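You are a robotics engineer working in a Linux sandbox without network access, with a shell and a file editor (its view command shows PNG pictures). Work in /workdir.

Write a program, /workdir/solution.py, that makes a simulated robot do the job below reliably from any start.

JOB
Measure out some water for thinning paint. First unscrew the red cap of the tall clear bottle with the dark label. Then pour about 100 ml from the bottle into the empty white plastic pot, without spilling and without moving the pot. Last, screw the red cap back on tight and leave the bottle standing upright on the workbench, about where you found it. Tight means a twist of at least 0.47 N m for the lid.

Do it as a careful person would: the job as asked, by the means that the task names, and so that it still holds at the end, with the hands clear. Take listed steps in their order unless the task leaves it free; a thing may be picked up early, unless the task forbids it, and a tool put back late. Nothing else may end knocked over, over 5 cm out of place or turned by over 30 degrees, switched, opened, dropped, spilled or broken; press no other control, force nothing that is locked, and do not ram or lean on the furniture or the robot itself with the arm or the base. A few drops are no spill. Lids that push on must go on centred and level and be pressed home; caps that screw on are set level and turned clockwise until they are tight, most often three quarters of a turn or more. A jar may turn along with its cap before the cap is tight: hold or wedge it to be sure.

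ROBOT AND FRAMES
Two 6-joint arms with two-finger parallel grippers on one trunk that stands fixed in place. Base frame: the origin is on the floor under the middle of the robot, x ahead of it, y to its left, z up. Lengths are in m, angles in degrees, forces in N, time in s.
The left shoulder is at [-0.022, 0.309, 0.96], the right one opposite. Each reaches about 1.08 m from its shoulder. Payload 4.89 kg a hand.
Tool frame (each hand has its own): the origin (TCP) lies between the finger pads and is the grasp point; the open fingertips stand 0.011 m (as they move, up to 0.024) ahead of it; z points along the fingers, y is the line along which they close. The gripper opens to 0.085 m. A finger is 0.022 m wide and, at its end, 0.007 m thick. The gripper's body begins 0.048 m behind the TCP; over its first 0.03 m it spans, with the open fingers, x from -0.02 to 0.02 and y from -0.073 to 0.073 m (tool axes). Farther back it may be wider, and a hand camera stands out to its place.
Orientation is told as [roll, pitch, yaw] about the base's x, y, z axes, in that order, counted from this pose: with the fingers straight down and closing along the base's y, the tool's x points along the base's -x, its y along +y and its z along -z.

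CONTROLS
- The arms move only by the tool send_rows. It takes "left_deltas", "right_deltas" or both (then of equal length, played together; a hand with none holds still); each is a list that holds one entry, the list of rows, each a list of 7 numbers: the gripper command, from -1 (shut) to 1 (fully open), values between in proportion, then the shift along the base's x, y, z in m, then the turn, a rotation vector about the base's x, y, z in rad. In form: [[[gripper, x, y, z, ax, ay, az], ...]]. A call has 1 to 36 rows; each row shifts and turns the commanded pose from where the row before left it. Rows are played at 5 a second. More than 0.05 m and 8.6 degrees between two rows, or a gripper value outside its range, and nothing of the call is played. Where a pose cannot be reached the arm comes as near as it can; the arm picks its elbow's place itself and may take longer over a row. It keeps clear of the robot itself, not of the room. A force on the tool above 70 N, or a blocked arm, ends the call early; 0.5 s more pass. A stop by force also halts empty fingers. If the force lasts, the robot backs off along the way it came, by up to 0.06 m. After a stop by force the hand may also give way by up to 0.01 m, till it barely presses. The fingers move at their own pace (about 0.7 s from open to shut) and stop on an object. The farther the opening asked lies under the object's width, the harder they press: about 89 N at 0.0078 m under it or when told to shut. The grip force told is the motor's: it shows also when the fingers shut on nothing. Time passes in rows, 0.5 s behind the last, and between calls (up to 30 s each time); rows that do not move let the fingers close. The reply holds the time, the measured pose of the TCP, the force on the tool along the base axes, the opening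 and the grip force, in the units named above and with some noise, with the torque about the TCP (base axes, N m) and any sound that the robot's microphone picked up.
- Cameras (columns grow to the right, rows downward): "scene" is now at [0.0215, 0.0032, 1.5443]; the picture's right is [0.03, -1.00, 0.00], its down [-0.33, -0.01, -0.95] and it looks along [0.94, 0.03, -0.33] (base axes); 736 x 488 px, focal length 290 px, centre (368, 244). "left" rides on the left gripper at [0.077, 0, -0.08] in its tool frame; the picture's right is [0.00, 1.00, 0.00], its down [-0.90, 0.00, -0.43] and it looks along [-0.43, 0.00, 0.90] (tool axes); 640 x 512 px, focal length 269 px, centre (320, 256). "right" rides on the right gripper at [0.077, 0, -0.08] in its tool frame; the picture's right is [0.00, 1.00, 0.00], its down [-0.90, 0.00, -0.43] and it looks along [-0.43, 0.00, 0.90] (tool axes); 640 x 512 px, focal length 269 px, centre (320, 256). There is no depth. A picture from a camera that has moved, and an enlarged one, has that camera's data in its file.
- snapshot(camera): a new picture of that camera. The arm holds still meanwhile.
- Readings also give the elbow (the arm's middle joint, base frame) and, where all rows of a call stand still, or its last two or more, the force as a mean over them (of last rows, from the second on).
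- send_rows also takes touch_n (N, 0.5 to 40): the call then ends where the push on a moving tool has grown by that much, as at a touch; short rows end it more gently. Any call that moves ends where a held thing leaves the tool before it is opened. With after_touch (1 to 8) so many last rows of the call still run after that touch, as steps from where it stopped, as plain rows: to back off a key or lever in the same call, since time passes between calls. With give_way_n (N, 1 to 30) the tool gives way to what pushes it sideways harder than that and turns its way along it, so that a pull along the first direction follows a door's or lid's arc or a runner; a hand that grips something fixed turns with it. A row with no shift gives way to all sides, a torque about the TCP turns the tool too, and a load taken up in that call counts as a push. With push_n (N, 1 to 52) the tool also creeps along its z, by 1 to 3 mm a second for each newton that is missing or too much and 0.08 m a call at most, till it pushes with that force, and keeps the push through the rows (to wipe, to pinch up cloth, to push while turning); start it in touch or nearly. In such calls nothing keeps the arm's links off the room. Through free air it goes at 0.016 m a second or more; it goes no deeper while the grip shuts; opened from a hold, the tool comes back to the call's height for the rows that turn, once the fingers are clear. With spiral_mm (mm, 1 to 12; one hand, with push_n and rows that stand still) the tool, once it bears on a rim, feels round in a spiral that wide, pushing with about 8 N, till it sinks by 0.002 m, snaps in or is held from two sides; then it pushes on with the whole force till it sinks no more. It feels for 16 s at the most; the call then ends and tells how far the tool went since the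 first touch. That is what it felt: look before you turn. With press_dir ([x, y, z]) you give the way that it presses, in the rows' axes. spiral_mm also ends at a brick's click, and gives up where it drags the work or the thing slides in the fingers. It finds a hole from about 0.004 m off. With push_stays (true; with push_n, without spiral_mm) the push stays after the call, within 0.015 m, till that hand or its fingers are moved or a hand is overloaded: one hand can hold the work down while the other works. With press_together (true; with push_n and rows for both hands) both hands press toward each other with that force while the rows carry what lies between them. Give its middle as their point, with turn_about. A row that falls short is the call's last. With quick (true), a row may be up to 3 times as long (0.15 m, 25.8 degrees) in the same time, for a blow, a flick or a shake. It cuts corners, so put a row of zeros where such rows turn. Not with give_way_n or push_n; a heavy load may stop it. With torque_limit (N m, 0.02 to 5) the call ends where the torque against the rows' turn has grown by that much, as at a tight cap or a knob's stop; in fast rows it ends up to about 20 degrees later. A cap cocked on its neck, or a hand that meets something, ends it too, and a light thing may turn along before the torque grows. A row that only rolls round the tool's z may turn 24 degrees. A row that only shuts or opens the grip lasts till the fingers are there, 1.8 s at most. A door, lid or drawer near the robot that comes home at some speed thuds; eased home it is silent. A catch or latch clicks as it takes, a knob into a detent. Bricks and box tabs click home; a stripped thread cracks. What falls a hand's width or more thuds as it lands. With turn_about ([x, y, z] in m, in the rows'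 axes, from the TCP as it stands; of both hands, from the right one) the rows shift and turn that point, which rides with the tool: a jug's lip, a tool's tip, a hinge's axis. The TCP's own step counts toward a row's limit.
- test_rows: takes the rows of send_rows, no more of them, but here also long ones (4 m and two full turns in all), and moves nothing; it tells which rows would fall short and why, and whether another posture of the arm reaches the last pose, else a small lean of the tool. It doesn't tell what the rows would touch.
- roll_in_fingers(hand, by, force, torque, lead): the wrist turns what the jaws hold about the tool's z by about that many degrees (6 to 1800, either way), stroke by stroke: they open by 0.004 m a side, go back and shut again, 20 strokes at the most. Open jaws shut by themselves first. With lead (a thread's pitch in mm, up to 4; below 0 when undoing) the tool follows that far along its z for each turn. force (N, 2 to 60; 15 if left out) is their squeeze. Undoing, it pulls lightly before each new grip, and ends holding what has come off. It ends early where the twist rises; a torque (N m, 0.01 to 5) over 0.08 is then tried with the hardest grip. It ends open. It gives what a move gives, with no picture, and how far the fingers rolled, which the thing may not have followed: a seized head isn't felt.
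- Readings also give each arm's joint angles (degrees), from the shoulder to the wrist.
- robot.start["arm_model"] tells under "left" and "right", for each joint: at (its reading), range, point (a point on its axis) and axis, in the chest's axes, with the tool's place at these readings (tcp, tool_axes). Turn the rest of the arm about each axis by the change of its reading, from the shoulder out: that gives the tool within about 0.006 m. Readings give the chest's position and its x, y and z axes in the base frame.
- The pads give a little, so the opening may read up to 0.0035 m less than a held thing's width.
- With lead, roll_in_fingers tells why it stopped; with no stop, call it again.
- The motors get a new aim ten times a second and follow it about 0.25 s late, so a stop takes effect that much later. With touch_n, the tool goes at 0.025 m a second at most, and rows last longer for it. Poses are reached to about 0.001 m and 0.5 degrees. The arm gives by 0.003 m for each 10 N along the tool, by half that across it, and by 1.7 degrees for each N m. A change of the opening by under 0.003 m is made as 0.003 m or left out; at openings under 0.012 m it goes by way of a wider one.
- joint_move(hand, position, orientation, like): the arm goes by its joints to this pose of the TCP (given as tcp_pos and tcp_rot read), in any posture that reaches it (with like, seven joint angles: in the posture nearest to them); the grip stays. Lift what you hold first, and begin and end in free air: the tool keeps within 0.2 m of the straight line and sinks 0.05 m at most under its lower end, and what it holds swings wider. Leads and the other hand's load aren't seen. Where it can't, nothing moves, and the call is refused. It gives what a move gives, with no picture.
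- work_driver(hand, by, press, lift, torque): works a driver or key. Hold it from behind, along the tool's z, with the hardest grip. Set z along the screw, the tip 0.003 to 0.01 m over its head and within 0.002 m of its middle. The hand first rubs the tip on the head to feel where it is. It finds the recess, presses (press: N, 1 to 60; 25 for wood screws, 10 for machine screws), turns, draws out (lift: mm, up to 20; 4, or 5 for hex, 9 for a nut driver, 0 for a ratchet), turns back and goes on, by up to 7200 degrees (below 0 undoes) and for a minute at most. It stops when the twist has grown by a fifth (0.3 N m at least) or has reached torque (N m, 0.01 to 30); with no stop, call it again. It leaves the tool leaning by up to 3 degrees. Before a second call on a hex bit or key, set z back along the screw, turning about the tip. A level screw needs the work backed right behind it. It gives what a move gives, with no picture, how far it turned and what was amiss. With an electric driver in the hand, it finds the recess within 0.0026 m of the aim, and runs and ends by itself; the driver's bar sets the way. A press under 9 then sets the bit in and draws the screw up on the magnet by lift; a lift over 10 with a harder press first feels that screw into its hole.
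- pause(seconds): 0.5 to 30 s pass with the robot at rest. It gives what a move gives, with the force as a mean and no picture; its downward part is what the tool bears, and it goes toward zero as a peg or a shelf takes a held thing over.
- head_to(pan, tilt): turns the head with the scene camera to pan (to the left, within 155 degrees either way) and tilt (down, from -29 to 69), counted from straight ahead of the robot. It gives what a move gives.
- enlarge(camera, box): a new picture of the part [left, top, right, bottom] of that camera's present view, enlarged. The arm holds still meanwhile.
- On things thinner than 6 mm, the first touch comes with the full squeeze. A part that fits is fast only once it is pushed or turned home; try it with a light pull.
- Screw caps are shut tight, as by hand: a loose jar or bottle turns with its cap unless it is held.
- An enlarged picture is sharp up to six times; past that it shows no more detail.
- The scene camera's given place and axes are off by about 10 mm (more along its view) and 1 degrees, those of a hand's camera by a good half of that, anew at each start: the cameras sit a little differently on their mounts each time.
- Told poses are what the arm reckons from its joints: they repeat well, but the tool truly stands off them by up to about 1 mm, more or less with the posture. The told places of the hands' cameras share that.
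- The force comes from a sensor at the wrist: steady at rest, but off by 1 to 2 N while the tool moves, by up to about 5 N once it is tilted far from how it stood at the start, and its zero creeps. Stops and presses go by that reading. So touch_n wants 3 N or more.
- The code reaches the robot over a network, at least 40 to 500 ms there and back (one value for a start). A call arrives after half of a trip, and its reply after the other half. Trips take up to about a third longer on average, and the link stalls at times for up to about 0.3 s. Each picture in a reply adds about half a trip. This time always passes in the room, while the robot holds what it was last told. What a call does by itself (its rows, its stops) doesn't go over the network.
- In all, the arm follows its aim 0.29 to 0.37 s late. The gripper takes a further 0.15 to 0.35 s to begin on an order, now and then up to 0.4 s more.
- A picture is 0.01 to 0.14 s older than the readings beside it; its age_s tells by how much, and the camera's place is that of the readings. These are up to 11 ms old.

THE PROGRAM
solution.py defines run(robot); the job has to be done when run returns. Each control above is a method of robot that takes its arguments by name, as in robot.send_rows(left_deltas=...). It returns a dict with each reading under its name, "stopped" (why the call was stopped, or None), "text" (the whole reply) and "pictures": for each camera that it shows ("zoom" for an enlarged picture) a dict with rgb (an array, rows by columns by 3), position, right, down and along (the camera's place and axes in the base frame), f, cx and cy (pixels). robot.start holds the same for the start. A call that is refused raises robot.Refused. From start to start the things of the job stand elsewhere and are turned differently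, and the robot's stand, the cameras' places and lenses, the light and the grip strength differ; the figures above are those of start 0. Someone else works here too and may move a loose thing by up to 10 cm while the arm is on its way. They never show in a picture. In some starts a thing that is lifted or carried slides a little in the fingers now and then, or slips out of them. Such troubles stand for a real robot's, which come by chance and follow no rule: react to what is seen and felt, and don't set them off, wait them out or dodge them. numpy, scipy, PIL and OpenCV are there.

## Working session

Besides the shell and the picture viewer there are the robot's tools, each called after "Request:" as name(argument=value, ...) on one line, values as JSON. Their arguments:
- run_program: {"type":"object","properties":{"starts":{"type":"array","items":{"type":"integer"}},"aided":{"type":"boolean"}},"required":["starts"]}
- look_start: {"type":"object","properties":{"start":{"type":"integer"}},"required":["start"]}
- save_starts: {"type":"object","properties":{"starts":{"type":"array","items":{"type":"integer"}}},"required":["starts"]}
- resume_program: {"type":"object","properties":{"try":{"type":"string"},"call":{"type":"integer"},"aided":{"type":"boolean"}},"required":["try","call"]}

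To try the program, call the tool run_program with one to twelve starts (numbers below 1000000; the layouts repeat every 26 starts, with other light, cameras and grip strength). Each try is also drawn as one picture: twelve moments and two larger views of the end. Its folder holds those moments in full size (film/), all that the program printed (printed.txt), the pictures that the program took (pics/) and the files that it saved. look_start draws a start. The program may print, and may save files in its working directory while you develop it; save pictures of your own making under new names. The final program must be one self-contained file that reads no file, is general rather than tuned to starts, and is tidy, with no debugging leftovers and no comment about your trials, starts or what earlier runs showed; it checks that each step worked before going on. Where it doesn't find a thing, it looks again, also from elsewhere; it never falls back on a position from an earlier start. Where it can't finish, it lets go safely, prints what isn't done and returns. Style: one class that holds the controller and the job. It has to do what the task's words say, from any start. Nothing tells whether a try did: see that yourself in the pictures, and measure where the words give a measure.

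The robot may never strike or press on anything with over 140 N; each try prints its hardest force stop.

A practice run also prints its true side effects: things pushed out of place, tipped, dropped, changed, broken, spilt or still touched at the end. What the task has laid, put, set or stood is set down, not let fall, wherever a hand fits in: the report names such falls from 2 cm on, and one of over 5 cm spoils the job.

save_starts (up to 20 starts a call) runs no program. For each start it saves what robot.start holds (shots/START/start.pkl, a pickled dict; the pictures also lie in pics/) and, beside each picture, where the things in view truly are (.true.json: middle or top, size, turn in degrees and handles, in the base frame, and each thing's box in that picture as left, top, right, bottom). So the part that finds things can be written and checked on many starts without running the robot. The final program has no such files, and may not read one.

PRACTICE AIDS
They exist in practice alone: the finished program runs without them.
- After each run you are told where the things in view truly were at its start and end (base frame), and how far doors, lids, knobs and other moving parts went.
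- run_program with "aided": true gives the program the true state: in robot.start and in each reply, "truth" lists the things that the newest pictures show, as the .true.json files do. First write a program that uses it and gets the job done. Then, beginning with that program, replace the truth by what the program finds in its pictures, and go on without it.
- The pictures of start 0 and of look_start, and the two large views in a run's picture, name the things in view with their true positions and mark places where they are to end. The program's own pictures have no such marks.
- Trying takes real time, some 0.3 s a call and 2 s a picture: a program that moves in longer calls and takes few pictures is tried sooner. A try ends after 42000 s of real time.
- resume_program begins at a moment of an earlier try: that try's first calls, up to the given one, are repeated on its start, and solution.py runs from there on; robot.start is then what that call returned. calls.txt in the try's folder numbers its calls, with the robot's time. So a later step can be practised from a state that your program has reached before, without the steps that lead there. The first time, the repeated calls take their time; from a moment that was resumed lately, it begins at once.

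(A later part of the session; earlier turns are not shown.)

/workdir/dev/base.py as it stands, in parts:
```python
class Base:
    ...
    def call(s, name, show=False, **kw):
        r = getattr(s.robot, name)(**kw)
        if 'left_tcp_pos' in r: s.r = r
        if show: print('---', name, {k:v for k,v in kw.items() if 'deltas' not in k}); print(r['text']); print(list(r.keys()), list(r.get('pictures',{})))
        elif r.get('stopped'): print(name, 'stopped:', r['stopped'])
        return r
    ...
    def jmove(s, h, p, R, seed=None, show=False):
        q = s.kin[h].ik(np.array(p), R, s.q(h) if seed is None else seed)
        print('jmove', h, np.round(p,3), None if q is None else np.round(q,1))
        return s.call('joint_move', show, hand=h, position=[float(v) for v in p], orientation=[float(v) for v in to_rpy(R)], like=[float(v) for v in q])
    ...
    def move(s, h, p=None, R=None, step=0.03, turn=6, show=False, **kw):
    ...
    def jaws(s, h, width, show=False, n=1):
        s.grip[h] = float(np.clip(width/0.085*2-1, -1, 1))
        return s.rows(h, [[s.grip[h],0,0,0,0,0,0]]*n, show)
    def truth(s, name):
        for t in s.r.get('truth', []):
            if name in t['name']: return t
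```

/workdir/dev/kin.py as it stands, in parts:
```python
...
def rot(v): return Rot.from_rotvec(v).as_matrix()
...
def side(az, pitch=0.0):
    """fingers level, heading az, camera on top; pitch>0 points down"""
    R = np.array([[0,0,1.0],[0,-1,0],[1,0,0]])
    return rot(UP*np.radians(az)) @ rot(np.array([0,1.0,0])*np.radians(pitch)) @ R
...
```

Request:
run_program(starts=[2], aided=true)

```text
start 2: the program ran to its end; ended at 164 s after 29 calls; force stops 0; side effects: none; picture: runs/002_start2/film.png
truly, at the start (base frame, m): deionised water bottle middle [0.83, -0.25, 1.031], turned -90.0 degrees; mixing pot middle [0.85, 0.1, 0.953], turned -90.0 degrees
truly, at the end (base frame, m): deionised water bottle middle [0.83, -0.25, 1.031], turned -90.0 degrees; mixing pot middle [0.85, 0.1, 0.953], turned -90.0 degrees; lid middle [0.83, -0.25, 1.145], turned -90.0 degrees; fixings drawer middle [0.928, -0.04, 0.77], slid to 0.0 (shut 0.0, open 0.34); battery pack middle [1.001, -0.17, 0.936], turned -90.0 degrees
truly, parts that move: fixings drawer slides from 0 (shut) to 340 (open) mm: 0 at the start, 0 to 0 on the way, 0 at the end
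'2.33 times; it has an f, cx and cy of its own', 'truth', 'pictures'] ['zoom']
--- enlarge {'camera': 'left', 'box': [240, 200, 400, 360]}
3.20 times; it has an f, cx and cy of its own
['stopped', 'text', '3.20 times; it has an f, cx and cy of its own', 'truth', 'pictures'] ['zoom']
0.5 20.1 [2.4, 2.1, -1.5] [2.4, -1.3, 1.0] [-0.02, -0.14, -0.32] [-0.1, 0.2, 0.14]
0.5 21.1 [2.7, 2.2, -1.6] [2.3, -1.0, 1.1] [-0.03, -0.16, -0.33] [-0.09, 0.23, 0.1]
0.5 22.2 [2.4, 1.9, -1.5] [2.2, -1.3, 0.5] [-0.03, -0.15, -0.3] [-0.09, 0.13, 0.15]
1 23.8 [2.3, 2.1, -1.4] [2.2, -1.5, 0.8] [-0.02, -0.13, -0.33] [-0.09, 0.18, 0.17]
1 25.3 [2.5, 1.9, -1.4] [2.2, -1.3, 0.9] [-0.02, -0.14, -0.29] [-0.1, 0.19, 0.15]
1 26.9 [2.1, 1.9, -1.6] [2.3, -1.3, 0.7] [-0.03, -0.16, -0.3] [-0.1, 0.18, 0.16]
2 29.5 [2.6, 1.8, -1.2] [2.2, -1.4, 0.8] [-0.03, -0.11, -0.28] [-0.09, 0.18, 0.17]
2 32.0 [2.6, 2.0, -1.5] [2.4, -1.3, 0.7] [-0.02, -0.14, -0.31] [-0.09, 0.16, 0.15]
2 34.6 [2.4, 2.1, -1.5] [2.5, -1.4, 0.8] [-0.03, -0.14, -0.32] [-0.1, 0.18, 0.16]
5 40.1 [2.4, 2.1, -1.5] [2.3, -1.3, 1.0] [-0.02, -0.15, -0.31] [-0.1, 0.2, 0.15]
5 45.7 [2.8, 2.0, -1.3] [2.5, -1.3, 0.9] [-0.02, -0.13, -0.3] [-0.09, 0.18, 0.14]
5 51.3 [2.6, 2.2, -1.4] [2.2, -1.6, 0.9] [-0.02, -0.14, -0.34] [-0.09, 0.19, 0.2]
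10 61.8 [2.6, 2.2, -1.1] [2.2, -1.3, 1.0] [-0.02, -0.1, -0.34] [-0.09, 0.22, 0.15]
10 72.4 [2.6, 1.9, -1.4] [2.3, -1.7, 0.8] [-0.02, -0.14, -0.29] [-0.09, 0.17, 0.21]
30 103.0 [2.3, 2.3, -1.4] [2.5, -1.4, 0.9] [-0.03, -0.14, -0.35] [-0.09, 0.19, 0.16]
30 133.5 [2.2, 2.1, -1.2] [2.4, -1.5, 1.2] [-0.03, -0.1, -0.33] [-0.09, 0.23, 0.18]
30 164.1 [2.1, 2.6, -1.5] [2.4, -1.1, 1.0] [-0.03, -0.14, -0.39] [-0.1, 0.21, 0.11]
time: 164.1
left_tcp_pos: [0.7004, 0.1004, 1.1188]
left_tcp_rot: [164.4, 89.8, -15.5]
left_ft_force: [2.1, 2.6, -1.5]
left_mean force: [2.37, 2.2, -1.16]
left_ft_torque: [-0.03, -0.14, -0.39]
left_gripper_width: 0.0852
left_grip_force: 0.0
left_joint angles: [23.5, 17.7, 0.0, 94.3, 22.2, -113.6, 0.0]
left_elbow: [0.1752, 0.3621, 1.365]
right_tcp_pos: [0.5794, -0.2498, 1.0609]
right_tcp_rot: [-155.3, 90.0, 24.7]
right_ft_force: [2.4, -1.1, 1.0]
right_mean force: [2.33, -1.32, 0.89]
right_ft_torque: [-0.1, 0.21, 0.11]
right_gripper_width: 0.0852
right_grip_force: 0.0
right_joint angles: [7.2, -3.4, 0.0, 128.2, 34.8, -97.3, 0.0]
right_elbow: [0.0341, -0.4161, 1.3842]
chest position: [-0.0, -0.0001, 0.9599]
chest axes: [[1.0, 0.0, 0.0], [0.0, 1.0, 0.0], [0.0, 0.0, 1.0]]
head pan, tilt: [-0.1, 35.0]
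```

```bash
cd /workdir/runs/002_start2; ls . pics film; head -c 9000 printed.txt; cat calls.txt
```

```text
.:
calls.txt
film
film.png
pics
printed.txt
solution.py

film:
00_0s.png
01_8s.png
02_20s.png
03_25s.png
04_32s.png
05_40s.png
06_51s.png
07_62s.png
08_72s.png
09_103s.png
10_164s.png
11_164s.png

pics:
000_left.json
000_left.png
000_right.json
000_right.png
000_scene.json
000_scene.png
008_zoom.json
008_zoom.png
012_right.json
012_right.png
013_zoom.json
013_zoom.png
014_zoom.json
014_zoom.png
/workdir/runs/002_start2 ['.link', 'solution.py', 'printed.txt', 'pics']
[{'name': 'deionised water bottle', 'centre': [0.83, -0.25, 1.031], 'size': [0.076, 0.076, 0.243], 'yaw': -90.0, 'tilt': 0, 'foot_top_z': [0.91, 1.153]}, {'name': 'mixing pot', 'centre': [0.85, 0.1, 0.953], 'size': [0.088, 0.086, 0.085], 'yaw': -90.0, 'tilt': 0, 'foot_top_z': [0.91, 0.995]}]
--- pause {'seconds': 1.0}
time: 1.6
left_tcp_pos: [0.3838, 0.0563, 1.3299]
left_tcp_rot: [0.1, 0.1, 0.0]
left_ft_force: [-0.2, -0.2, 0.0]
left_mean force: [0.06, -0.12, 0.0]
left_ft_torque: [0.02, -0.03, 0.0]
left_gripper_width: 0.0852
left_grip_force: 0.0
left_joint angles: [32.4, 3.3, 0.0, 58.1, 61.3, 90.0, 32.4]
left_elbow: [0.077, 0.401, 1.3839]
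right_tcp_pos: [0.3402, -0.1861, 1.2982]
right_tcp_rot: [0.1, 0.0, 0.0]
right_ft_force: [0.0, 0.3, 0.0]
right_mean force: [0.04, -0.04, 0.06]
right_ft_torque: [-0.04, 0.01, 0.0]
right_gripper_width: 0.0852
right_grip_force: 0.0
right_joint angles: [18.2, -15.5, 0.0, 79.7, 64.2, 89.9, 18.2]
right_elbow: [-0.0499, -0.4489, 1.3702]
chest position: [-0.0, -0.0001, 0.9599]
chest axes: [[1.0, 0.0, 0.0], [0.0, 1.0, 0.0], [0.0, 0.0, 1.0]]
head pan, tilt: [-5.1, 30.7]
['stopped', 'text', 'time', 'left_tcp_pos', 'left_tcp_rot', 'left_ft_force', 'left_mean force', 'left_ft_torque', 'left_gripper_width', 'left_grip_force', 'left_joint angles', 'left_elbow', 'right_tcp_pos', 'right_tcp_rot', 'right_ft_force', 'right_mean force', 'right_ft_torque', 'right_gripper_width', 'right_grip_force', 'right_joint angles', 'right_elbow', 'chest position', 'chest axes', 'head pan, tilt', 'truth', 'pictures'] []
--- pause {'seconds': 1.0}
time: 3.1
left_tcp_pos: [0.3838, 0.0563, 1.3299]
left_tcp_rot: [0.1, 0.1, 0.0]
left_ft_force: [0.0, -0.1, 0.3]
left_mean force: [0.06, -0.1, 0.02]
left_ft_torque: [0.02, 0.0, 0.0]
left_gripper_width: 0.0852
left_grip_force: 0.0
left_joint angles: [32.4, 3.3, 0.0, 58.1, 61.3, 90.0, 32.4]
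left_elbow: [0.077, 0.401, 1.3839]
right_tcp_pos: [0.3402, -0.1861, 1.2982]
right_tcp_rot: [0.1, 0.0, 0.0]
right_ft_force: [0.2, -0.3, -0.1]
right_mean force: [0.01, -0.03, 0.04]
right_ft_torque: [0.03, 0.02, 0.0]
right_gripper_width: 0.0852
right_grip_force: 0.0
right_joint angles: [18.2, -15.5, 0.0, 79.7, 64.2, 89.9, 18.2]
right_elbow: [-0.0499, -0.4489, 1.3702]
chest position: [-0.0, -0.0001, 0.9599]
chest axes: [[1.0, 0.0, 0.0], [0.0, 1.0, 0.0], [0.0, 0.0, 1.0]]
head pan, tilt: [-5.1, 30.7]
['stopped', 'text', 'time', 'left_tcp_pos', 'left_tcp_rot', 'left_ft_force', 'left_mean force', 'left_ft_torque', 'left_gripper_width', 'left_grip_force', 'left_joint angles', 'left_elbow', 'right_tcp_pos', 'right_tcp_rot', 'right_ft_force', 'right_mean force', 'right_ft_torque', 'right_gripper_width', 'right_grip_force', 'right_joint angles', 'right_elbow', 'chest position', 'chest axes', 'head pan, tilt', 'truth', 'pictures'] []
--- pause {'seconds': 1.0}
time: 4.7
left_tcp_pos: [0.3838, 0.0563, 1.3299]
left_tcp_rot: [0.1, 0.1, 0.0]
left_ft_force: [-0.1, -0.3, -0.1]
left_mean force: [0.07, -0.12, 0.04]
left_ft_torque: [0.03, -0.01, 0.0]
left_gripper_width: 0.0852
left_grip_force: 0.0
left_joint angles: [32.4, 3.3, 0.0, 58.1, 61.3, 90.0, 32.4]
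left_elbow: [0.077, 0.401, 1.3839]
right_tcp_pos: [0.3402, -0.1861, 1.2982]
right_tcp_rot: [0.1, 0.0, 0.0]
right_ft_force: [0.1, -0.1, 0.0]
right_mean force: [0.02, -0.01, 0.05]
right_ft_torque: [0.01, 0.01, 0.0]
right_gripper_width: 0.0852
right_grip_force: 0.0
right_joint angles: [18.2, -15.5, 0.0, 79.7, 64.2, 89.9, 18.2]
right_elbow: [-0.0499, -0.4489, 1.3702]
chest position: [-0.0, -0.0001, 0.9599]
chest axes: [[1.0, 0.0, 0.0], [0.0, 1.0, 0.0], [0.0, 0.0, 1.0]]
head pan, tilt: [-5.1, 30.7]
['stopped', 'text', 'time', 'left_tcp_pos', 'left_tcp_rot', 'left_ft_force', 'left_mean force', 'left_ft_torque', 'left_gripper_width', 'left_grip_force', 'left_joint angles', 'left_elbow', 'right_tcp_pos', 'right_tcp_rot', 'right_ft_force', 'right_mean force', 'right_ft_torque', 'right_gripper_width', 'right_grip_force', 'right_joint angles', 'right_elbow', 'chest position', 'chest axes', 'head pan, tilt', 'truth', 'pictures'] []
jmove right [ 0.45 -0.45  1.25] [-74.  -46.8   0.  122.1 -14.6 -16.    0. ]
--- joint_move {'hand': 'right', 'position': [0.45, -0.45, 1.25], 'orientation': [180.0, 90.0, 0.0], 'like': [-74.00398865308499, -46.79006974931875, 0.0, 122.14338653636061, -14.644040202788652, -15.989614436356563, 0.004081976985983355]}
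time: 7.7
left_tcp_pos: [0.3839, 0.0562, 1.3299]
left_tcp_rot: [0.1, 0.1, 0.0]
left_ft_force: [-0.2, 0.1, -0.6]
left_ft_torque: [-0.02, -0.03, 0.01]
left_gripper_width: 0.0852
left_grip_force: 0.1
left_joint angles: [32.4, 3.3, 0.0, 58.1, 61.3, 90.0, 32.4]
left_elbow: [0.077, 0.401, 1.3839]
right_tcp_pos: [0.4502, -0.4502, 1.2493]
right_tcp_rot: [-132.5, 89.9, 47.5]
right_ft_force: [2.3, -0.7, 0.7]
right_ft_torque: [-0.08, 0.18, 0.08]
right_gripper_width: 0.0852
right_grip_force: 0.0
right_joint angles: [-73.8, -46.9, 0.0, 122.3, -14.2, -16.2, 0.4]
right_elbow: [-0.0201, -0.1199, 1.251]
chest position: [-0.0, -0.0001, 0.9599]
chest axes: [[1.0, 0.0, 0.0], [0.0, 1.0, 0.0], [0.0, 0.0, 1.0]]
head pan, tilt: [-5.2, 30.7]
['stopped', 'text', 'time', 'left_tcp_pos', 'left_tcp_rot', 'left_ft_force', 'left_ft_torque', 'left_gripper_width', 'left_grip_force', 'left_joint angles', 'left_elbow', 'right_tcp_pos', 'right_tcp_rot', 'right_ft_force', 'right_ft_torque', 'right_gripper_width', 'right_grip_force', 'right_joint angles', 'right_elbow', 'chest position', 'chest axes', 'head pan, tilt', 'truth', 'pictures'] []
jmove left [0.45 0.45 1.25] [-74.1 -46.8   0.  122.2 -14.7 -15.9  -0. ]
--- joint_move {'hand': 'left', 'position': [0.45, 0.45, 1.25], 'orientation': [180.0, 90.0, 0.0], 'like': [-74.10277290651672, -46.809940301123774, 0.0, 122.16034544354781, -14.659175081976796, -15.897441338582265, -0.00818926287499246]}
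time: 10.7
left_tcp_pos: [0.4501, 0.4507, 1.2496]
left_tcp_rot: [65.7, 89.8, -114.1]
left_ft_force: [2.6, 1.7, -1.0]
left_ft_torque: [-0.01, -0.12, -0.27]
left_gripper_width: 0.0852
left_grip_force: 0.1
left_joint angles: [-74.1, -46.7, 0.0, 122.2, -14.9, -16.0, -0.1]
left_elbow: [-0.0181, 0.1211, 1.251]
right_tcp_pos: [0.4503, -0.4498, 1.2495]
right_tcp_rot: [-145.9, 90.0, 34.1]
right_ft_force: [2.9, -0.8, 1.2]
right_ft_torque: [-0.09, 0.26, 0.08]
right_gripper_width: 0.0852
right_grip_force: 0.0
right_joint angles: [-73.7, -46.8, 0.0, 122.2, -14.4, -16.3, 0.2]
right_elbow: [-0.0202, -0.1211, 1.2509]
chest position: [0.0001, -0.0001, 0.9599]
chest axes: [[1.0, 0.0, -0.0001], [0.0, 1.0, 0.0], [0.0001, 0.0, 1.0]]
head pan, tilt: [-5.2, 30.7]
['stopped', 'text', 'time', 'left_tcp_pos', 'left_tcp_rot', 'left_ft_force', 'left_ft_torque', 'left_gripper_width', 'left_grip_force', 'left_joint angles', 'left_elbow', 'right_tcp_pos', 'right_tcp_rot', 'right_ft_force', 'right_ft_torque', 'right_gripper_width', 'right_grip_force', 'right_joint angles', 'right_elbow', 'chest position', 'chest axes', 'head pan, tilt', 'truth', 'pictures'] []
--- head_to {'pan': 0, 'tilt': 35}
time: 11.8
left_tcp_pos: [0.4499, 0.45, 1.2499]
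left_tcp_rot: [54.9, 89.8, -125.1]
left_ft_force: [2.9, 1.6, -1.4]
left_ft_torque: [-0.01, -0.16, -0.25]
left_gripper_width: 0.0852
left_grip_force: 0.0
left_joint angles: [-74.1, -46.7, 0.0, 122.1, -15.1, -15.9, -0.3]
left_elbow: [-0.0178, 0.121, 1.2521]
right_tcp_pos: [0.4501, -0.4497, 1.2495]
right_tcp_rot: [-153.4, 90.0, 26.6]
right_ft_force: [3.0, -0.8, 1.1]
right_ft_torque: [-0.09, 0.23, 0.07]
right_gripper_width: 0.0852
right_grip_force: 0.1
right_joint angles: [-73.8, -46.8, 0.0, 122.3, -14.4, -16.3, 0.2]
right_elbow: [-0.0202, -0.1211, 1.2509]
chest position: [-0.0, -0.0001, 0.9599]
chest axes: [[1.0, 0.0, 0.0], [0.0, 1.0, 0.0], [0.0, 0.0, 1.0]]
head pan, tilt: [-0.1, 35.0]
['stopped', 'text', 'time', 'left_tcp_pos', 'left_tcp_rot', 'left_ft_force', 'left_ft_torque', 'left_gripper_width', 'left_grip_force', 'left_joint angles', 'left_elbow', 'right_tcp_pos', 'right_tcp_rot', 'right_ft_force', 'right_ft_torque', 'right_gripper_width', 'right_grip_force', 'right_joint angles', 'right_elbow', 'chest position', 'chest axes', 'head pan, tilt', 'truth', 'pictures'] []
--- enlarge {'camera': 'scene', 'box': [300, 150, 450, 300]}
3.25 times; it has an f, cx and cy of its own
['stopped', 'text', '3.25 times; it has an f, cx and cy of its own', 'truth', 'pictures'] ['zoom']
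--- send_rows {}
time: 14.9
left_tcp_pos: [0.4499, 0.45, 1.2499]
left_tcp_rot: [53.5, 89.8, -126.5]
left_ft_force: [3.0, 1.6, -1.0]
left_ft_torque: [0.0, -0.1, -0.25]
left_gripper_width: 0.0852
left_grip_force: 0.0
left_joint angles: [-74.1, -46.7, 0.0, 122.1, -15.1, -15.9, -0.3]
left_elbow: [-0.0178, 0.121, 1.2521]
right_tcp_pos: [0.58, -0.2497, 1.0611]
right_tcp_rot: [-167.6, 89.9, 12.3]
right_ft_force: [2.2, -1.3, 1.3]
right_ft_torque: [-0.09, 0.26, 0.16]
right_gripper_width: 0.0852
right_grip_force: 0.1
right_joint angles: [7.3, -3.4, 0.0, 128.2, 35.0, -97.4, 0.0]
right_elbow: [0.0341, -0.41611 1.6 s pause
2 3.1 s pause
3 4.7 s pause
4 7.7 s joint_move
5 10.7 s joint_move
6 11.8 s head_to
7 11.9 s enlarge
8 14.9 s send_rows
9 18.7 s send_rows
10 18.7 s snapshot
11 18.8 s enlarge
12 18.9 s enlarge
13 20.1 s pause
14 21.1 s pause
15 22.2 s pause
16 23.8 s pause
17 25.3 s pause
18 26.9 s pause
19 29.5 s pause
20 32.0 s pause
21 34.6 s pause
22 40.1 s pause
23 45.7 s pause
24 51.3 s pause
25 61.8 s pause
26 72.4 s pause
27 103.0 s pause
28 133.5 s pause
29 164.1 s pause
```

View /workdir/runs/002_start2/film.png

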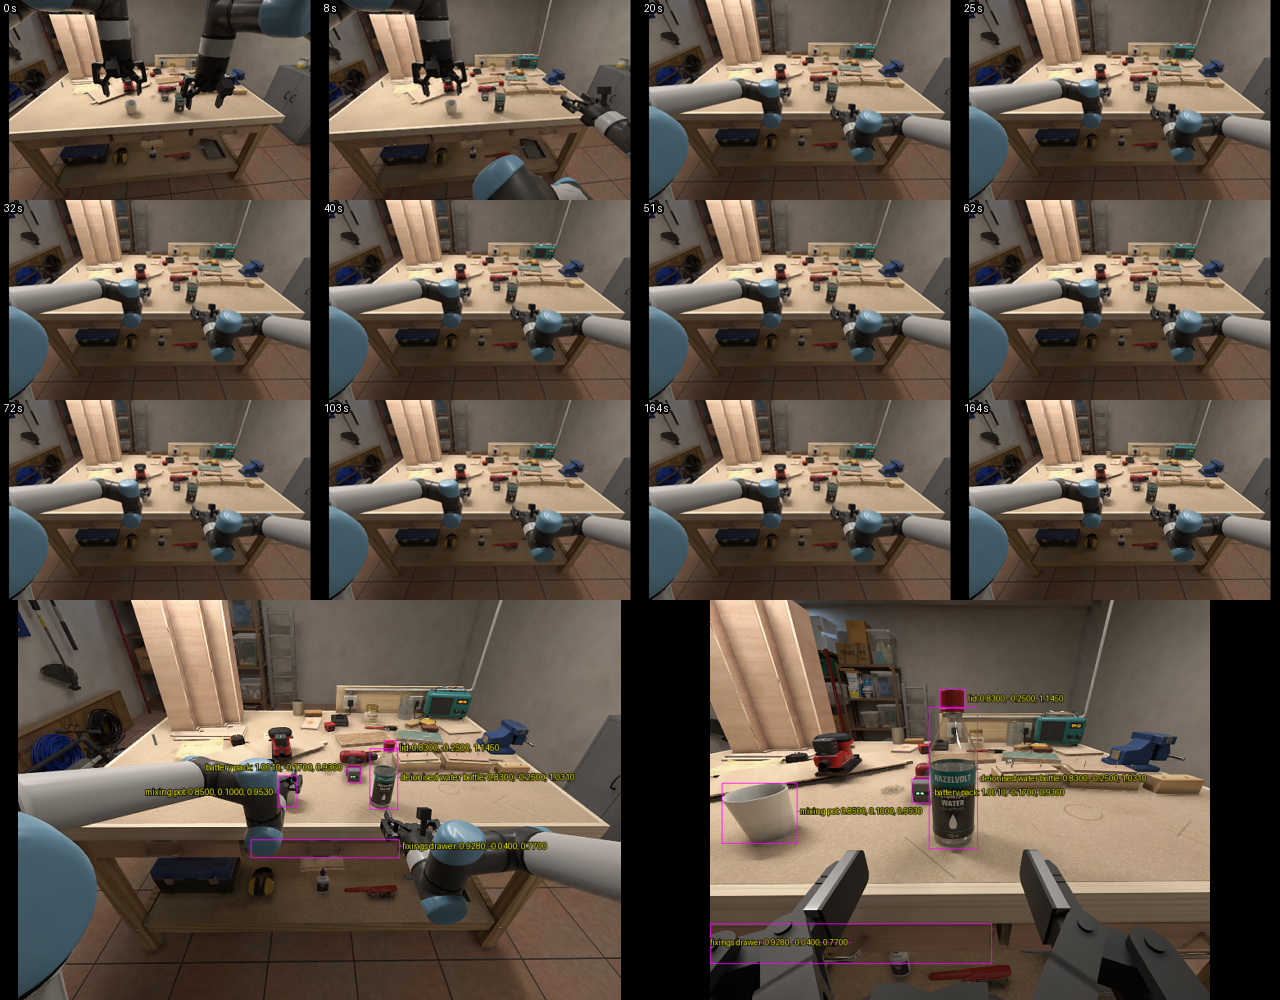

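View /workdir/runs/002_start2/pics/013_zoom.png

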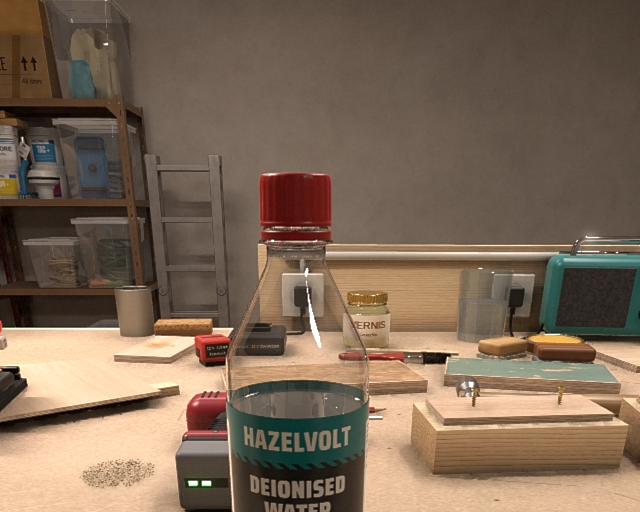

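View /workdir/runs/002_start2/pics/014_zoom.png

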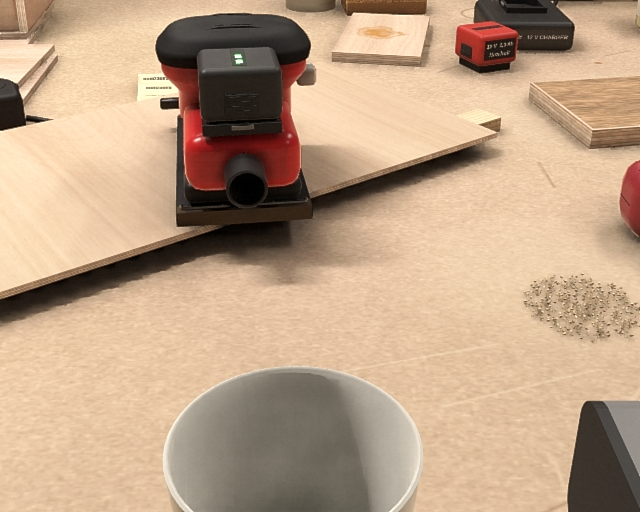

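View /workdir/runs/002_start2/pics/008_zoom.png

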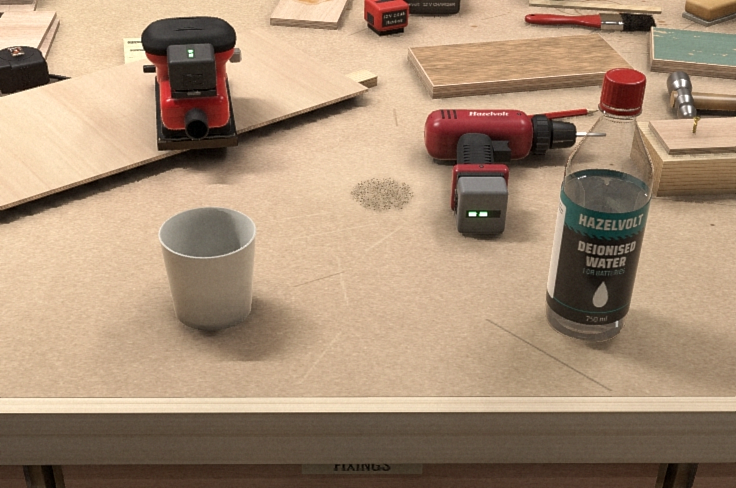

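```bash
cd /workdir/runs/002_start2; cat pics/013_zoom.json pics/012_right.json; grep -n -A3 "snapshot" printed.txt | cut -c1-300; grep -n "^\['stopped" printed.txt | cut -c1-30,400-
```

```text
{"position": [0.4981, -0.2506, 1.1372], "right": [0.0004, -1.0, 0.0001], "down": [-0.4288, -0.0003, -0.9035], "along": [0.9035, 0.0004, -0.4288], "f": 626.4, "cx": 320.0, "cy": 502.7, "age_s": 0.033}{"position": [0.4984, -0.2508, 1.137], "right": [0.0001, -1.0, 0.0], "down": [-0.429, -0.0, -0.9033], "along": [0.9033, 0.0001, -0.429], "f": 269.1, "cx": 320.0, "cy": 256.0, "age_s": 0.033}192:--- snapshot {'camera': 'right'}
193-taken
194-['stopped', 'text', 'taken', 'truth', 'pictures'] ['right']
195---- enlarge {'camera': 'right', 'box': [240, 40, 400, 260]}
26:['stopped', 'text', 'time',ad pan, tilt', 'truth', 'pictures'] []
50:['stopped', 'text', 'time',ad pan, tilt', 'truth', 'pictures'] []
74:['stopped', 'text', 'time',ad pan, tilt', 'truth', 'pictures'] []
97:['stopped', 'text', 'time',
120:['stopped', 'text', 'time'
142:['stopped', 'text', 'time'
145:['stopped', 'text', '3.25 
168:['stopped', 'text', 'time'st axes', 'head pan, tilt', 'truth', 'pictures'] []
191:['stopped', 'text', 'time't axes', 'head pan, tilt', 'truth', 'pictures'] []
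194:['stopped', 'text', 'taken
197:['stopped', 'text', '2.33 
200:['stopped', 'text', '3.20 
```

```bash
cd /workdir && cat > dev/geo.py <<'EOF'
import numpy as np, json, cv2
def load(path):
    c = json.load(open(path[:-4]+'.json'))
    for k in ('position','right','down','along'): c[k]=np.array(c[k])
    c['rgb']=cv2.imread(path)[...,::-1].copy()
    return c
def ray(c,u,v): return c['along']+c['right']*(u-c['cx'])/c['f']+c['down']*(v-c['cy'])/c['f']
def onz(c,u,v,z):
    d=ray(c,u,v); return c['position']+d*(z-c['position'][2])/d[2]
def onx(c,u,v,x):
    d=ray(c,u,v); return c['position']+d*(x-c['position'][0])/d[0]
def proj(c,p):
    d=np.array(p)-c['position']; z=d@c['along']
    return np.stack([c['cx']+c['f']*(d@c['right'])/z, c['cy']+c['f']*(d@c['down'])/z],-1)
EOF
cd dev; python3 -c "
from geo import *
np.set_printoptions(precision=4,suppress=True)
c=load('../runs/002_start2/pics/008_zoom.png')
print(onz(c,368,412,0.91),onz(c,50,412,0.91),onz(c,700,412,0.91), onz(c,207,238,0.995), onz(c,622,80,1.156))
c=load('../runs/002_start2/pics/013_zoom.png')
for n,u,v in [('capL',260,176),('capR',331,176),('capbot',260,226),('ringbot',260,240),('neck',266,250),('neckR',326,250),('sh',227,355),('shR',368,355),('lab',227,400),('teal',230,455)]: print(n,onx(c,u,v,0.83))
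"
cat > e2.py <<'EOF'
def rd(s,h,T=1.0):
    r=s.call('pause',seconds=T)
    print(f"  t={r['time']} {h} F={r[h+'_mean force']} T={r[h+'_ft_torque']} p={r[h+'_tcp_pos']} w={r[h+'_gripper_width']} g={r[h+'_grip_force']}")
    return np.array(r[h+'_mean force'])
def tr(s):
    for t in s.r.get('truth',[]):
        if t['name'] in ('lid',) or 'bottle' in t['name'] or 'pot' in t['name']: print('   ',t)
def run(robot):
    s = Base(robot)
    b = np.array(s.truth('bottle')['centre']); pot = np.array(s.truth('pot')['centre'])
    s.move('right',[0.45,-0.45,1.33])
    az=-45; u=side(az)[:,2]
    g=np.array([b[0],b[1],1.02])
    s.jmove('left', g-0.3*u+[0,0,0.1], side(az), [30,20,0,100,30,-90,0])
    s.call('head_to', pan=-10, tilt=35)
    # empty roll
    R0=side(az)
    for a in list(range(0,121,20))+list(range(100,-1,-20)):
        s.move('left',None,rot(-u*np.radians(a))@R0,turn=8); print('roll',a,end=''); rd(s,'left')
    s.move('left', g-0.12*u, R0)
    s.call('snapshot', camera='left')
    s.move('left', g, R0, step=0.015)
    rd(s,'left')
    for w in (0.078,0.075,0.072,0.069):
        s.jaws('left',w); rd(s,'left')
    s.call('snapshot', camera='left')
    s.move('left', g+[0,0,0.02], R0, step=0.005)
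    rd(s,'left'); tr(s)
    w=np.array([0.76,-0.22,1.04])
    s.move('left', w, R0, step=0.015); rd(s,'left')
    s.move('left', w-[0,0,0.025], R0, step=0.004, touch_n=5, show=True); rd(s,'left'); tr(s)
    s.move('right',[w[0]-0.1,w[1],1.25]);
    s.call('snapshot', camera='right')
    s.move('right',[w[0],w[1],1.20]);
    s.call('snapshot', camera='right'); tr(s)
    s.move('right',[w[0],w[1],1.152],step=0.01); rd(s,'right')
    s.call('snapshot', camera='right')
    s.call('roll_in_fingers', True, hand='right', by=-720, force=40, lead=-3)
    s.call('snapshot', camera='right'); s.call('snapshot', camera='scene'); tr(s)
EOF
cd ..; cat dev/kin.py dev/base.py dev/e2.py > solution.py
```

```text
[ 0.7224 -0.0203  0.91  ] [0.7227 0.2477 0.91  ] [ 0.722 -0.3    0.91 ] [0.864  0.1236 0.995 ] [ 0.8436 -0.224   1.156 ]
capL [ 0.83   -0.2222  1.1497]
capR [ 0.83   -0.2556  1.1497]
capbot [ 0.83   -0.2213  1.1282]
ringbot [ 0.83   -0.2211  1.1219]
neck [ 0.83   -0.2239  1.1174]
neckR [ 0.83   -0.2534  1.1174]
sh [ 0.83   -0.2014  1.0659]
shR [ 0.83   -0.2758  1.0659]
lab [ 0.83   -0.1998  1.0415]
teal [ 0.83   -0.1995  1.0096]
```

Request:
run_program(starts=[2], aided=true)

```text
start 2: the program ran to its end; ended at 120 s after 58 calls; force stops 0; side effects: spirit is still touched; spirit/cap is still touched; picture: runs/003_start2/film.png
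truly, at the start (base frame, m): deionised water bottle middle [0.83, -0.25, 1.031], turned -90.0 degrees; mixing pot middle [0.85, 0.1, 0.953], turned -90.0 degrees
truly, at the end (base frame, m): deionised water bottle middle [0.761, -0.221, 1.032], turned -90.0 degrees; mixing pot middle [0.85, 0.1, 0.953], turned -90.0 degrees; lid middle [0.761, -0.221, 1.154], turned -104.0 degrees; battery pack middle [1.001, -0.17, 0.936], turned -90.0 degrees; fixings drawer middle [0.928, -0.04, 0.77], slid to 0.0 (shut 0.0, open 0.34); driver trigger middle [1.117, -0.206, 0.936], slid to -0.0 (shut 0.0, open 0.008); cordless driver middle [1.1, -0.194, 0.936], turned -90.0 degrees; first screw middle [1.111, -0.42, 0.972], slid to 0.0 (shut 0.0, open 0.018); driver chuck middle [1.158, -0.282, 0.936], turned to -0.0 degrees (shut 0.0, open 360.0); screw-studded plywood strip middle [1.115, -0.465, 0.959], turned -85.0 degrees; pine block middle [1.115, -0.465, 0.932], turned -85.0 degrees
truly, parts that move: fixings drawer slides from 0 (shut) to 340 (open) mm: 0 at the start, 0 to 0 on the way, 0 at the end; driver trigger slides from 0 (shut) to 8 (open) mm: -0 at the start, -0 to -0 on the way, -0 at the end; driver chuck turns from 0 (shut) to 360 (open) degrees: -0 at the start, -0 to -0 on the way, -0 at the end; first screw slides from 0 (shut) to 18 (open) mm: 0 at the start, 0 to 0 on the way, 0 at the end
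w': -90.0, 'tilt': 0, 'foot_top_z': [0.91, 0.995]}
    {'name': 'lid', 'centre': [0.761, -0.221, 1.146], 'size': [0.035, 0.035, 0.022], 'yaw': -90.0, 'tilt': 0, 'foot_top_z': [1.135, 1.157]}
    {'name': 'deionised water bottle', 'centre': [0.761, -0.221, 1.032], 'size': [0.076, 0.076, 0.243], 'yaw': -90.0, 'tilt': 0, 'foot_top_z': [0.91, 1.153]}
    {'name': 'mixing pot', 'centre': [0.85, 0.1, 0.953], 'size': [0.088, 0.086, 0.085], 'yaw': -90.0, 'tilt': 0, 'foot_top_z': [0.91, 0.995]}
    {'name': 'lid', 'centre': [0.761, -0.221, 1.146], 'size': [0.035, 0.035, 0.022], 'yaw': -90.0, 'tilt': 0, 'foot_top_z': [1.135, 1.157]}
  t=83.5 right F=[0.55, -0.17, 0.5] T=[0.02, 0.09, 0.0] p=[0.7598, -0.2202, 1.1526] w=0.0852 g=0.1
--- roll_in_fingers {'hand': 'right', 'by': -720, 'force': 40, 'lead': -3}
time: 119.5
left_tcp_pos: [0.7601, -0.2205, 1.0205]
left_tcp_rot: [62.9, 89.8, -162.1]
left_ft_force: [1.8, 2.1, -8.4]
left_ft_torque: [-0.27, -0.21, -0.47]
left_gripper_width: 0.0708
left_grip_force: 18.7
left_joint angles: [30.7, 49.0, 0.0, 58.5, 17.4, -75.7, 0.1]
left_elbow: [0.3321, 0.25, 1.239]
right_tcp_pos: [0.7605, -0.2211, 1.1618]
right_tcp_rot: [0.2, -0.2, 162.6]
right_ft_force: [1.0, 0.5, 0.0]
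right_ft_torque: [-0.06, 0.15, -0.02]
right_gripper_width: 0.0343
right_grip_force: 71.4
right_joint angles: [5.3, 33.6, 0.0, 43.1, 76.5, 90.1, -157.3]
right_elbow: [0.2941, -0.391, 1.3139]
chest position: [0.0001, -0.0001, 0.9599]
chest axes: [[1.0, 0.0, -0.0001], [0.0, 1.0, 0.0], [0.0001, 0.0, 1.0]]
head pan, tilt: [-9.9, 34.9]
fingers rolled: -341.0
strokes: 4
stopped: it has come off its thread and is still held
['stopped', 'text', 'time', 'left_tcp_pos', 'left_tcp_rot', 'left_ft_force', 'left_ft_torque', 'left_gripper_width', 'left_grip_force', 'left_joint angles', 'left_elbow', 'right_tcp_pos', 'right_tcp_rot', 'right_ft_force', 'right_ft_torque', 'right_gripper_width', 'right_grip_force', 'right_joint angles', 'right_elbow', 'chest position', 'chest axes', 'head pan, tilt', 'fingers rolled', 'strokes', 'truth', 'pictures'] []
    {'name': 'deionised water bottle', 'centre': [0.761, -0.221, 1.032], 'size': [0.076, 0.076, 0.243], 'yaw': -90.0, 'tilt': 0, 'foot_top_z': [0.911, 1.154]}
    {'name': 'mixing pot', 'centre': [0.85, 0.1, 0.953], 'size': [0.088, 0.086, 0.085], 'yaw': -90.0, 'tilt': 0, 'foot_top_z': [0.91, 0.995]}
    {'name': 'lid', 'centre': [0.761, -0.221, 1.154], 'size': [0.035, 0.035, 0.022], 'yaw': -104.0, 'tilt': 0, 'foot_top_z': [1.143, 1.165]}
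```

```bash
cd /workdir/runs/003_start2; ls pics; grep -v "^\['stopped" printed.txt | head -70 | cut -c1-220; cat calls.txt | tail -22
```

```text
000_left.json
000_left.png
000_right.json
000_right.png
000_scene.json
000_scene.png
039_left.json
039_left.png
053_left.json
053_left.png
063_right.json
063_right.png
065_right.json
065_right.png
069_right.json
069_right.png
072_right.json
072_right.png
073_scene.json
073_scene.png
jmove left [ 0.618 -0.038  1.12 ] [ 20.4  13.8   0.   99.2  22.9 -65.4  -0. ]
roll 0  t=10.3 left F=[1.58, 2.18, -3.14] T=[-0.35, -0.3, -0.46] p=[0.6177, -0.0379, 1.1202] w=0.0852 g=0.1
roll 20  t=13.3 left F=[1.6, 2.14, -3.02] T=[-0.32, -0.27, -0.43] p=[0.6177, -0.0379, 1.1202] w=0.0852 g=0.0
roll 40  t=16.2 left F=[1.28, 1.86, -3.25] T=[-0.33, -0.25, -0.37] p=[0.6177, -0.0379, 1.1203] w=0.0852 g=0.0
roll 60  t=19.2 left F=[1.03, 2.02, -3.05] T=[-0.3, -0.23, -0.36] p=[0.6177, -0.0379, 1.1203] w=0.0852 g=0.1
roll 80  t=22.1 left F=[1.64, 2.44, -3.13] T=[-0.31, -0.26, -0.45] p=[0.6177, -0.0379, 1.1202] w=0.0852 g=0.2
roll 100  t=25.0 left F=[1.68, 2.1, -3.62] T=[-0.35, -0.28, -0.41] p=[0.6177, -0.0379, 1.1204] w=0.0852 g=0.0
roll 120  t=28.0 left F=[1.78, 2.23, -3.14] T=[-0.32, -0.27, -0.49] p=[0.6177, -0.038, 1.1204] w=0.0852 g=0.0
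roll 100  t=30.9 left F=[1.48, 2.28, -3.21] T=[-0.34, -0.28, -0.41] p=[0.6176, -0.038, 1.1199] w=0.0852 g=0.0
roll 80  t=33.8 left F=[1.55, 2.43, -3.5] T=[-0.34, -0.27, -0.49] p=[0.6179, -0.0379, 1.12] w=0.0852 g=0.1
roll 60  t=36.7 left F=[1.57, 2.46, -3.28] T=[-0.32, -0.26, -0.48] p=[0.6178, -0.0379, 1.1199] w=0.0852 g=0.1
roll 40  t=39.6 left F=[1.86, 2.38, -3.1] T=[-0.34, -0.28, -0.49] p=[0.6177, -0.038, 1.1201] w=0.0852 g=0.0
roll 20  t=42.6 left F=[1.94, 2.13, -3.92] T=[-0.39, -0.31, -0.42] p=[0.6177, -0.038, 1.1202] w=0.0852 g=0.1
roll 0  t=45.5 left F=[1.49, 2.58, -3.16] T=[-0.33, -0.28, -0.48] p=[0.6177, -0.038, 1.1203] w=0.0852 g=0.2
  t=51.9 left F=[1.67, 2.46, -3.6] T=[-0.35, -0.28, -0.49] p=[0.83, -0.2498, 1.0196] w=0.0852 g=0.0
  t=54.8 left F=[1.66, 2.39, -3.58] T=[-0.35, -0.28, -0.5] p=[0.83, -0.2498, 1.0196] w=0.0785 g=0.0
  t=58.0 left F=[1.61, 2.42, -3.54] T=[-0.34, -0.26, -0.48] p=[0.83, -0.2498, 1.0196] w=0.0751 g=0.0
  t=61.2 left F=[0.83, 1.75, -3.2] T=[-0.33, -0.31, -0.48] p=[0.8299, -0.25, 1.0196] w=0.0725 g=1.9
  t=64.8 left F=[0.83, 2.61, -3.38] T=[-0.44, -0.22, -0.4] p=[0.8296, -0.2497, 1.0197] w=0.0708 g=19.0
  t=68.2 left F=[1.67, 2.45, -8.89] T=[-0.31, -0.26, -0.48] p=[0.8303, -0.2499, 1.0399] w=0.0708 g=18.8
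    {'name': 'deionised water bottle', 'centre': [0.831, -0.25, 1.052], 'size': [0.076, 0.076, 0.243], 'yaw': -90.0, 'tilt': 1, 'foot_top_z': [0.93, 1.174]}
    {'name': 'mixing pot', 'centre': [0.85, 0.1, 0.953], 'size': [0.088, 0.086, 0.085], 'yaw': -90.0, 'tilt': 0, 'foot_top_z': [0.91, 0.995]}
    {'name': 'lid', 'centre': [0.831, -0.251, 1.166], 'size': [0.035, 0.035, 0.022], 'yaw': -90.0, 'tilt': 1, 'foot_top_z': [1.154, 1.177]}
  t=71.7 left F=[1.85, 1.74, -9.09] T=[-0.31, -0.26, -0.44] p=[0.7605, -0.2202, 1.0398] w=0.0708 g=18.8
--- send_rows {'touch_n': 5}
time: 74.0
left_tcp_pos: [0.7599, -0.2203, 1.0198]
left_tcp_rot: [121.3, 89.9, -103.4]
left_ft_force: [1.7, 2.2, -6.1]
left_ft_torque: [-0.31, -0.28, -0.4]
left_gripper_width: 0.0708
left_grip_force: 18.5
left_joint angles: [30.8, 48.9, 0.0, 58.8, 17.8, -76.0, 0.1]
left_elbow: [0.3321, 0.25, 1.239]
right_tcp_pos: [0.4503, -0.4502, 1.3304]
right_tcp_rot: [0.1, 0.0, 0.0]
right_ft_force: [0.1, 1.0, -0.3]
right_ft_torque: [-0.13, 0.02, 0.0]
right_gripper_width: 0.0852
right_grip_force: 0.0
right_joint angles: [-24.5, -9.9, 0.0, 70.3, 60.3, 89.9, -24.5]
right_elbow: [-0.004, -0.383, 1.379]
left joints allow a turn about the tool's z of: [170.0, -170.0]
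chest position: [0.0001, -0.0001, 0.9599]
chest axes: [[1.0, 0.0, -0.0001], [0.0, 1.0, 0.0], [0.0001, 0.0, 1.0]]
head pan, tilt: [-9.9, 34.9]
stopped in row 7 (left hand): the force on the tool changed by as much as was asked; the commanded pose now lies on the row's line, as far along as the tool got
  t=75.5 left F=[1.99, 2.31, -6.91] T=[-0.29, -0.26, -0.45] p=[0.7601, -0.2203, 1.0198] w=0.0708 g=18.6
    {'name': 'deionised water bottle', 'centre': [0.761, -0.221, 1.032], 'size': [0.076, 0.076, 0.243], 'yaw': -90.0, 'tilt': 0, 'foot_top_z': [0.91, 1.153]}
    {'name': 'mixing pot', 'centre': [0.85, 0.1, 0.953], 'size': [0.088, 0.086, 0.085], 'yaw': -90.0, 'tilt': 0, 'foot_top_z': [0.91, 0.995]}
    {'name': 'lid', 'centre': [0.761, -0.221, 1.146], 'size': [0.035, 0.035, 0.022], 'yaw': -90.0, 'tilt': 0, 'foot_top_z': [1.135, 1.157]}
    {'name': 'deionised water bottle', 'centre': [0.761, -0.221, 1.032], 'size': [0.076, 0.076, 0.243], 'yaw': -90.0, 'tilt': 0, 'foot_top_z': [0.91, 1.153]}
    {'name': 'mixing pot', 'centre': [0.85, 0.1, 0.953], 'size': [0.088, 0.086, 0.085], 'yaw': -90.0, 'tilt': 0, 'foot_top_z': [0.91, 0.995]}
    {'name': 'lid', 'centre': [0.761, -0.221, 1.146], 'size': [0.035, 0.035, 0.022], 'yaw': -90.0, 'tilt': 0, 'foot_top_z': [1.135, 1.157]}
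  t=83.5 right F=[0.55, -0.17, 0.5] T=[0.02, 0.09, 0.0] p=[0.7598, -0.2202, 1.1526] w=0.0852 g=0.1
--- roll_in_fingers {'hand': 'right', 'by': -720, 'force': 40, 'lead': -3}
time: 119.5
left_tcp_pos: [0.7601, -0.2205, 1.0205]
left_tcp_rot: [62.9, 89.8, -162.1]
left_ft_force: [1.8, 2.1, -8.4]
left_ft_torque: [-0.27, -0.21, -0.47]
left_gripper_width: 0.0708
left_grip_force: 18.7
left_joint angles: [30.7, 49.0, 0.0, 58.5, 17.4, -75.7, 0.1]
left_elbow: [0.3321, 0.25, 1.239]
right_tcp_pos: [0.7605, -0.2211, 1.1618]
right_tcp_rot: [0.2, -0.2, 162.6]
right_ft_force: [1.0, 0.5, 0.0]
right_ft_torque: [-0.06, 0.15, -0.02]
right_gripper_width: 0.0343
37 58.0 s pause
38 59.7 s send_rows
39 61.2 s pause
40 63.2 s send_rows
41 64.8 s pause
42 64.9 s snapshot
43 66.7 s send_rows
44 68.2 s pause
45 70.2 s send_rows
46 71.7 s pause
47 74.0 s send_rows
48 75.5 s pause
49 78.5 s send_rows
50 78.5 s snapshot
51 80.1 s send_rows
52 80.2 s snapshot
53 82.0 s send_rows
54 83.5 s pause
55 83.6 s snapshot
56 119.5 s roll_in_fingers
57 119.6 s snapshot
58 119.7 s snapshot
```

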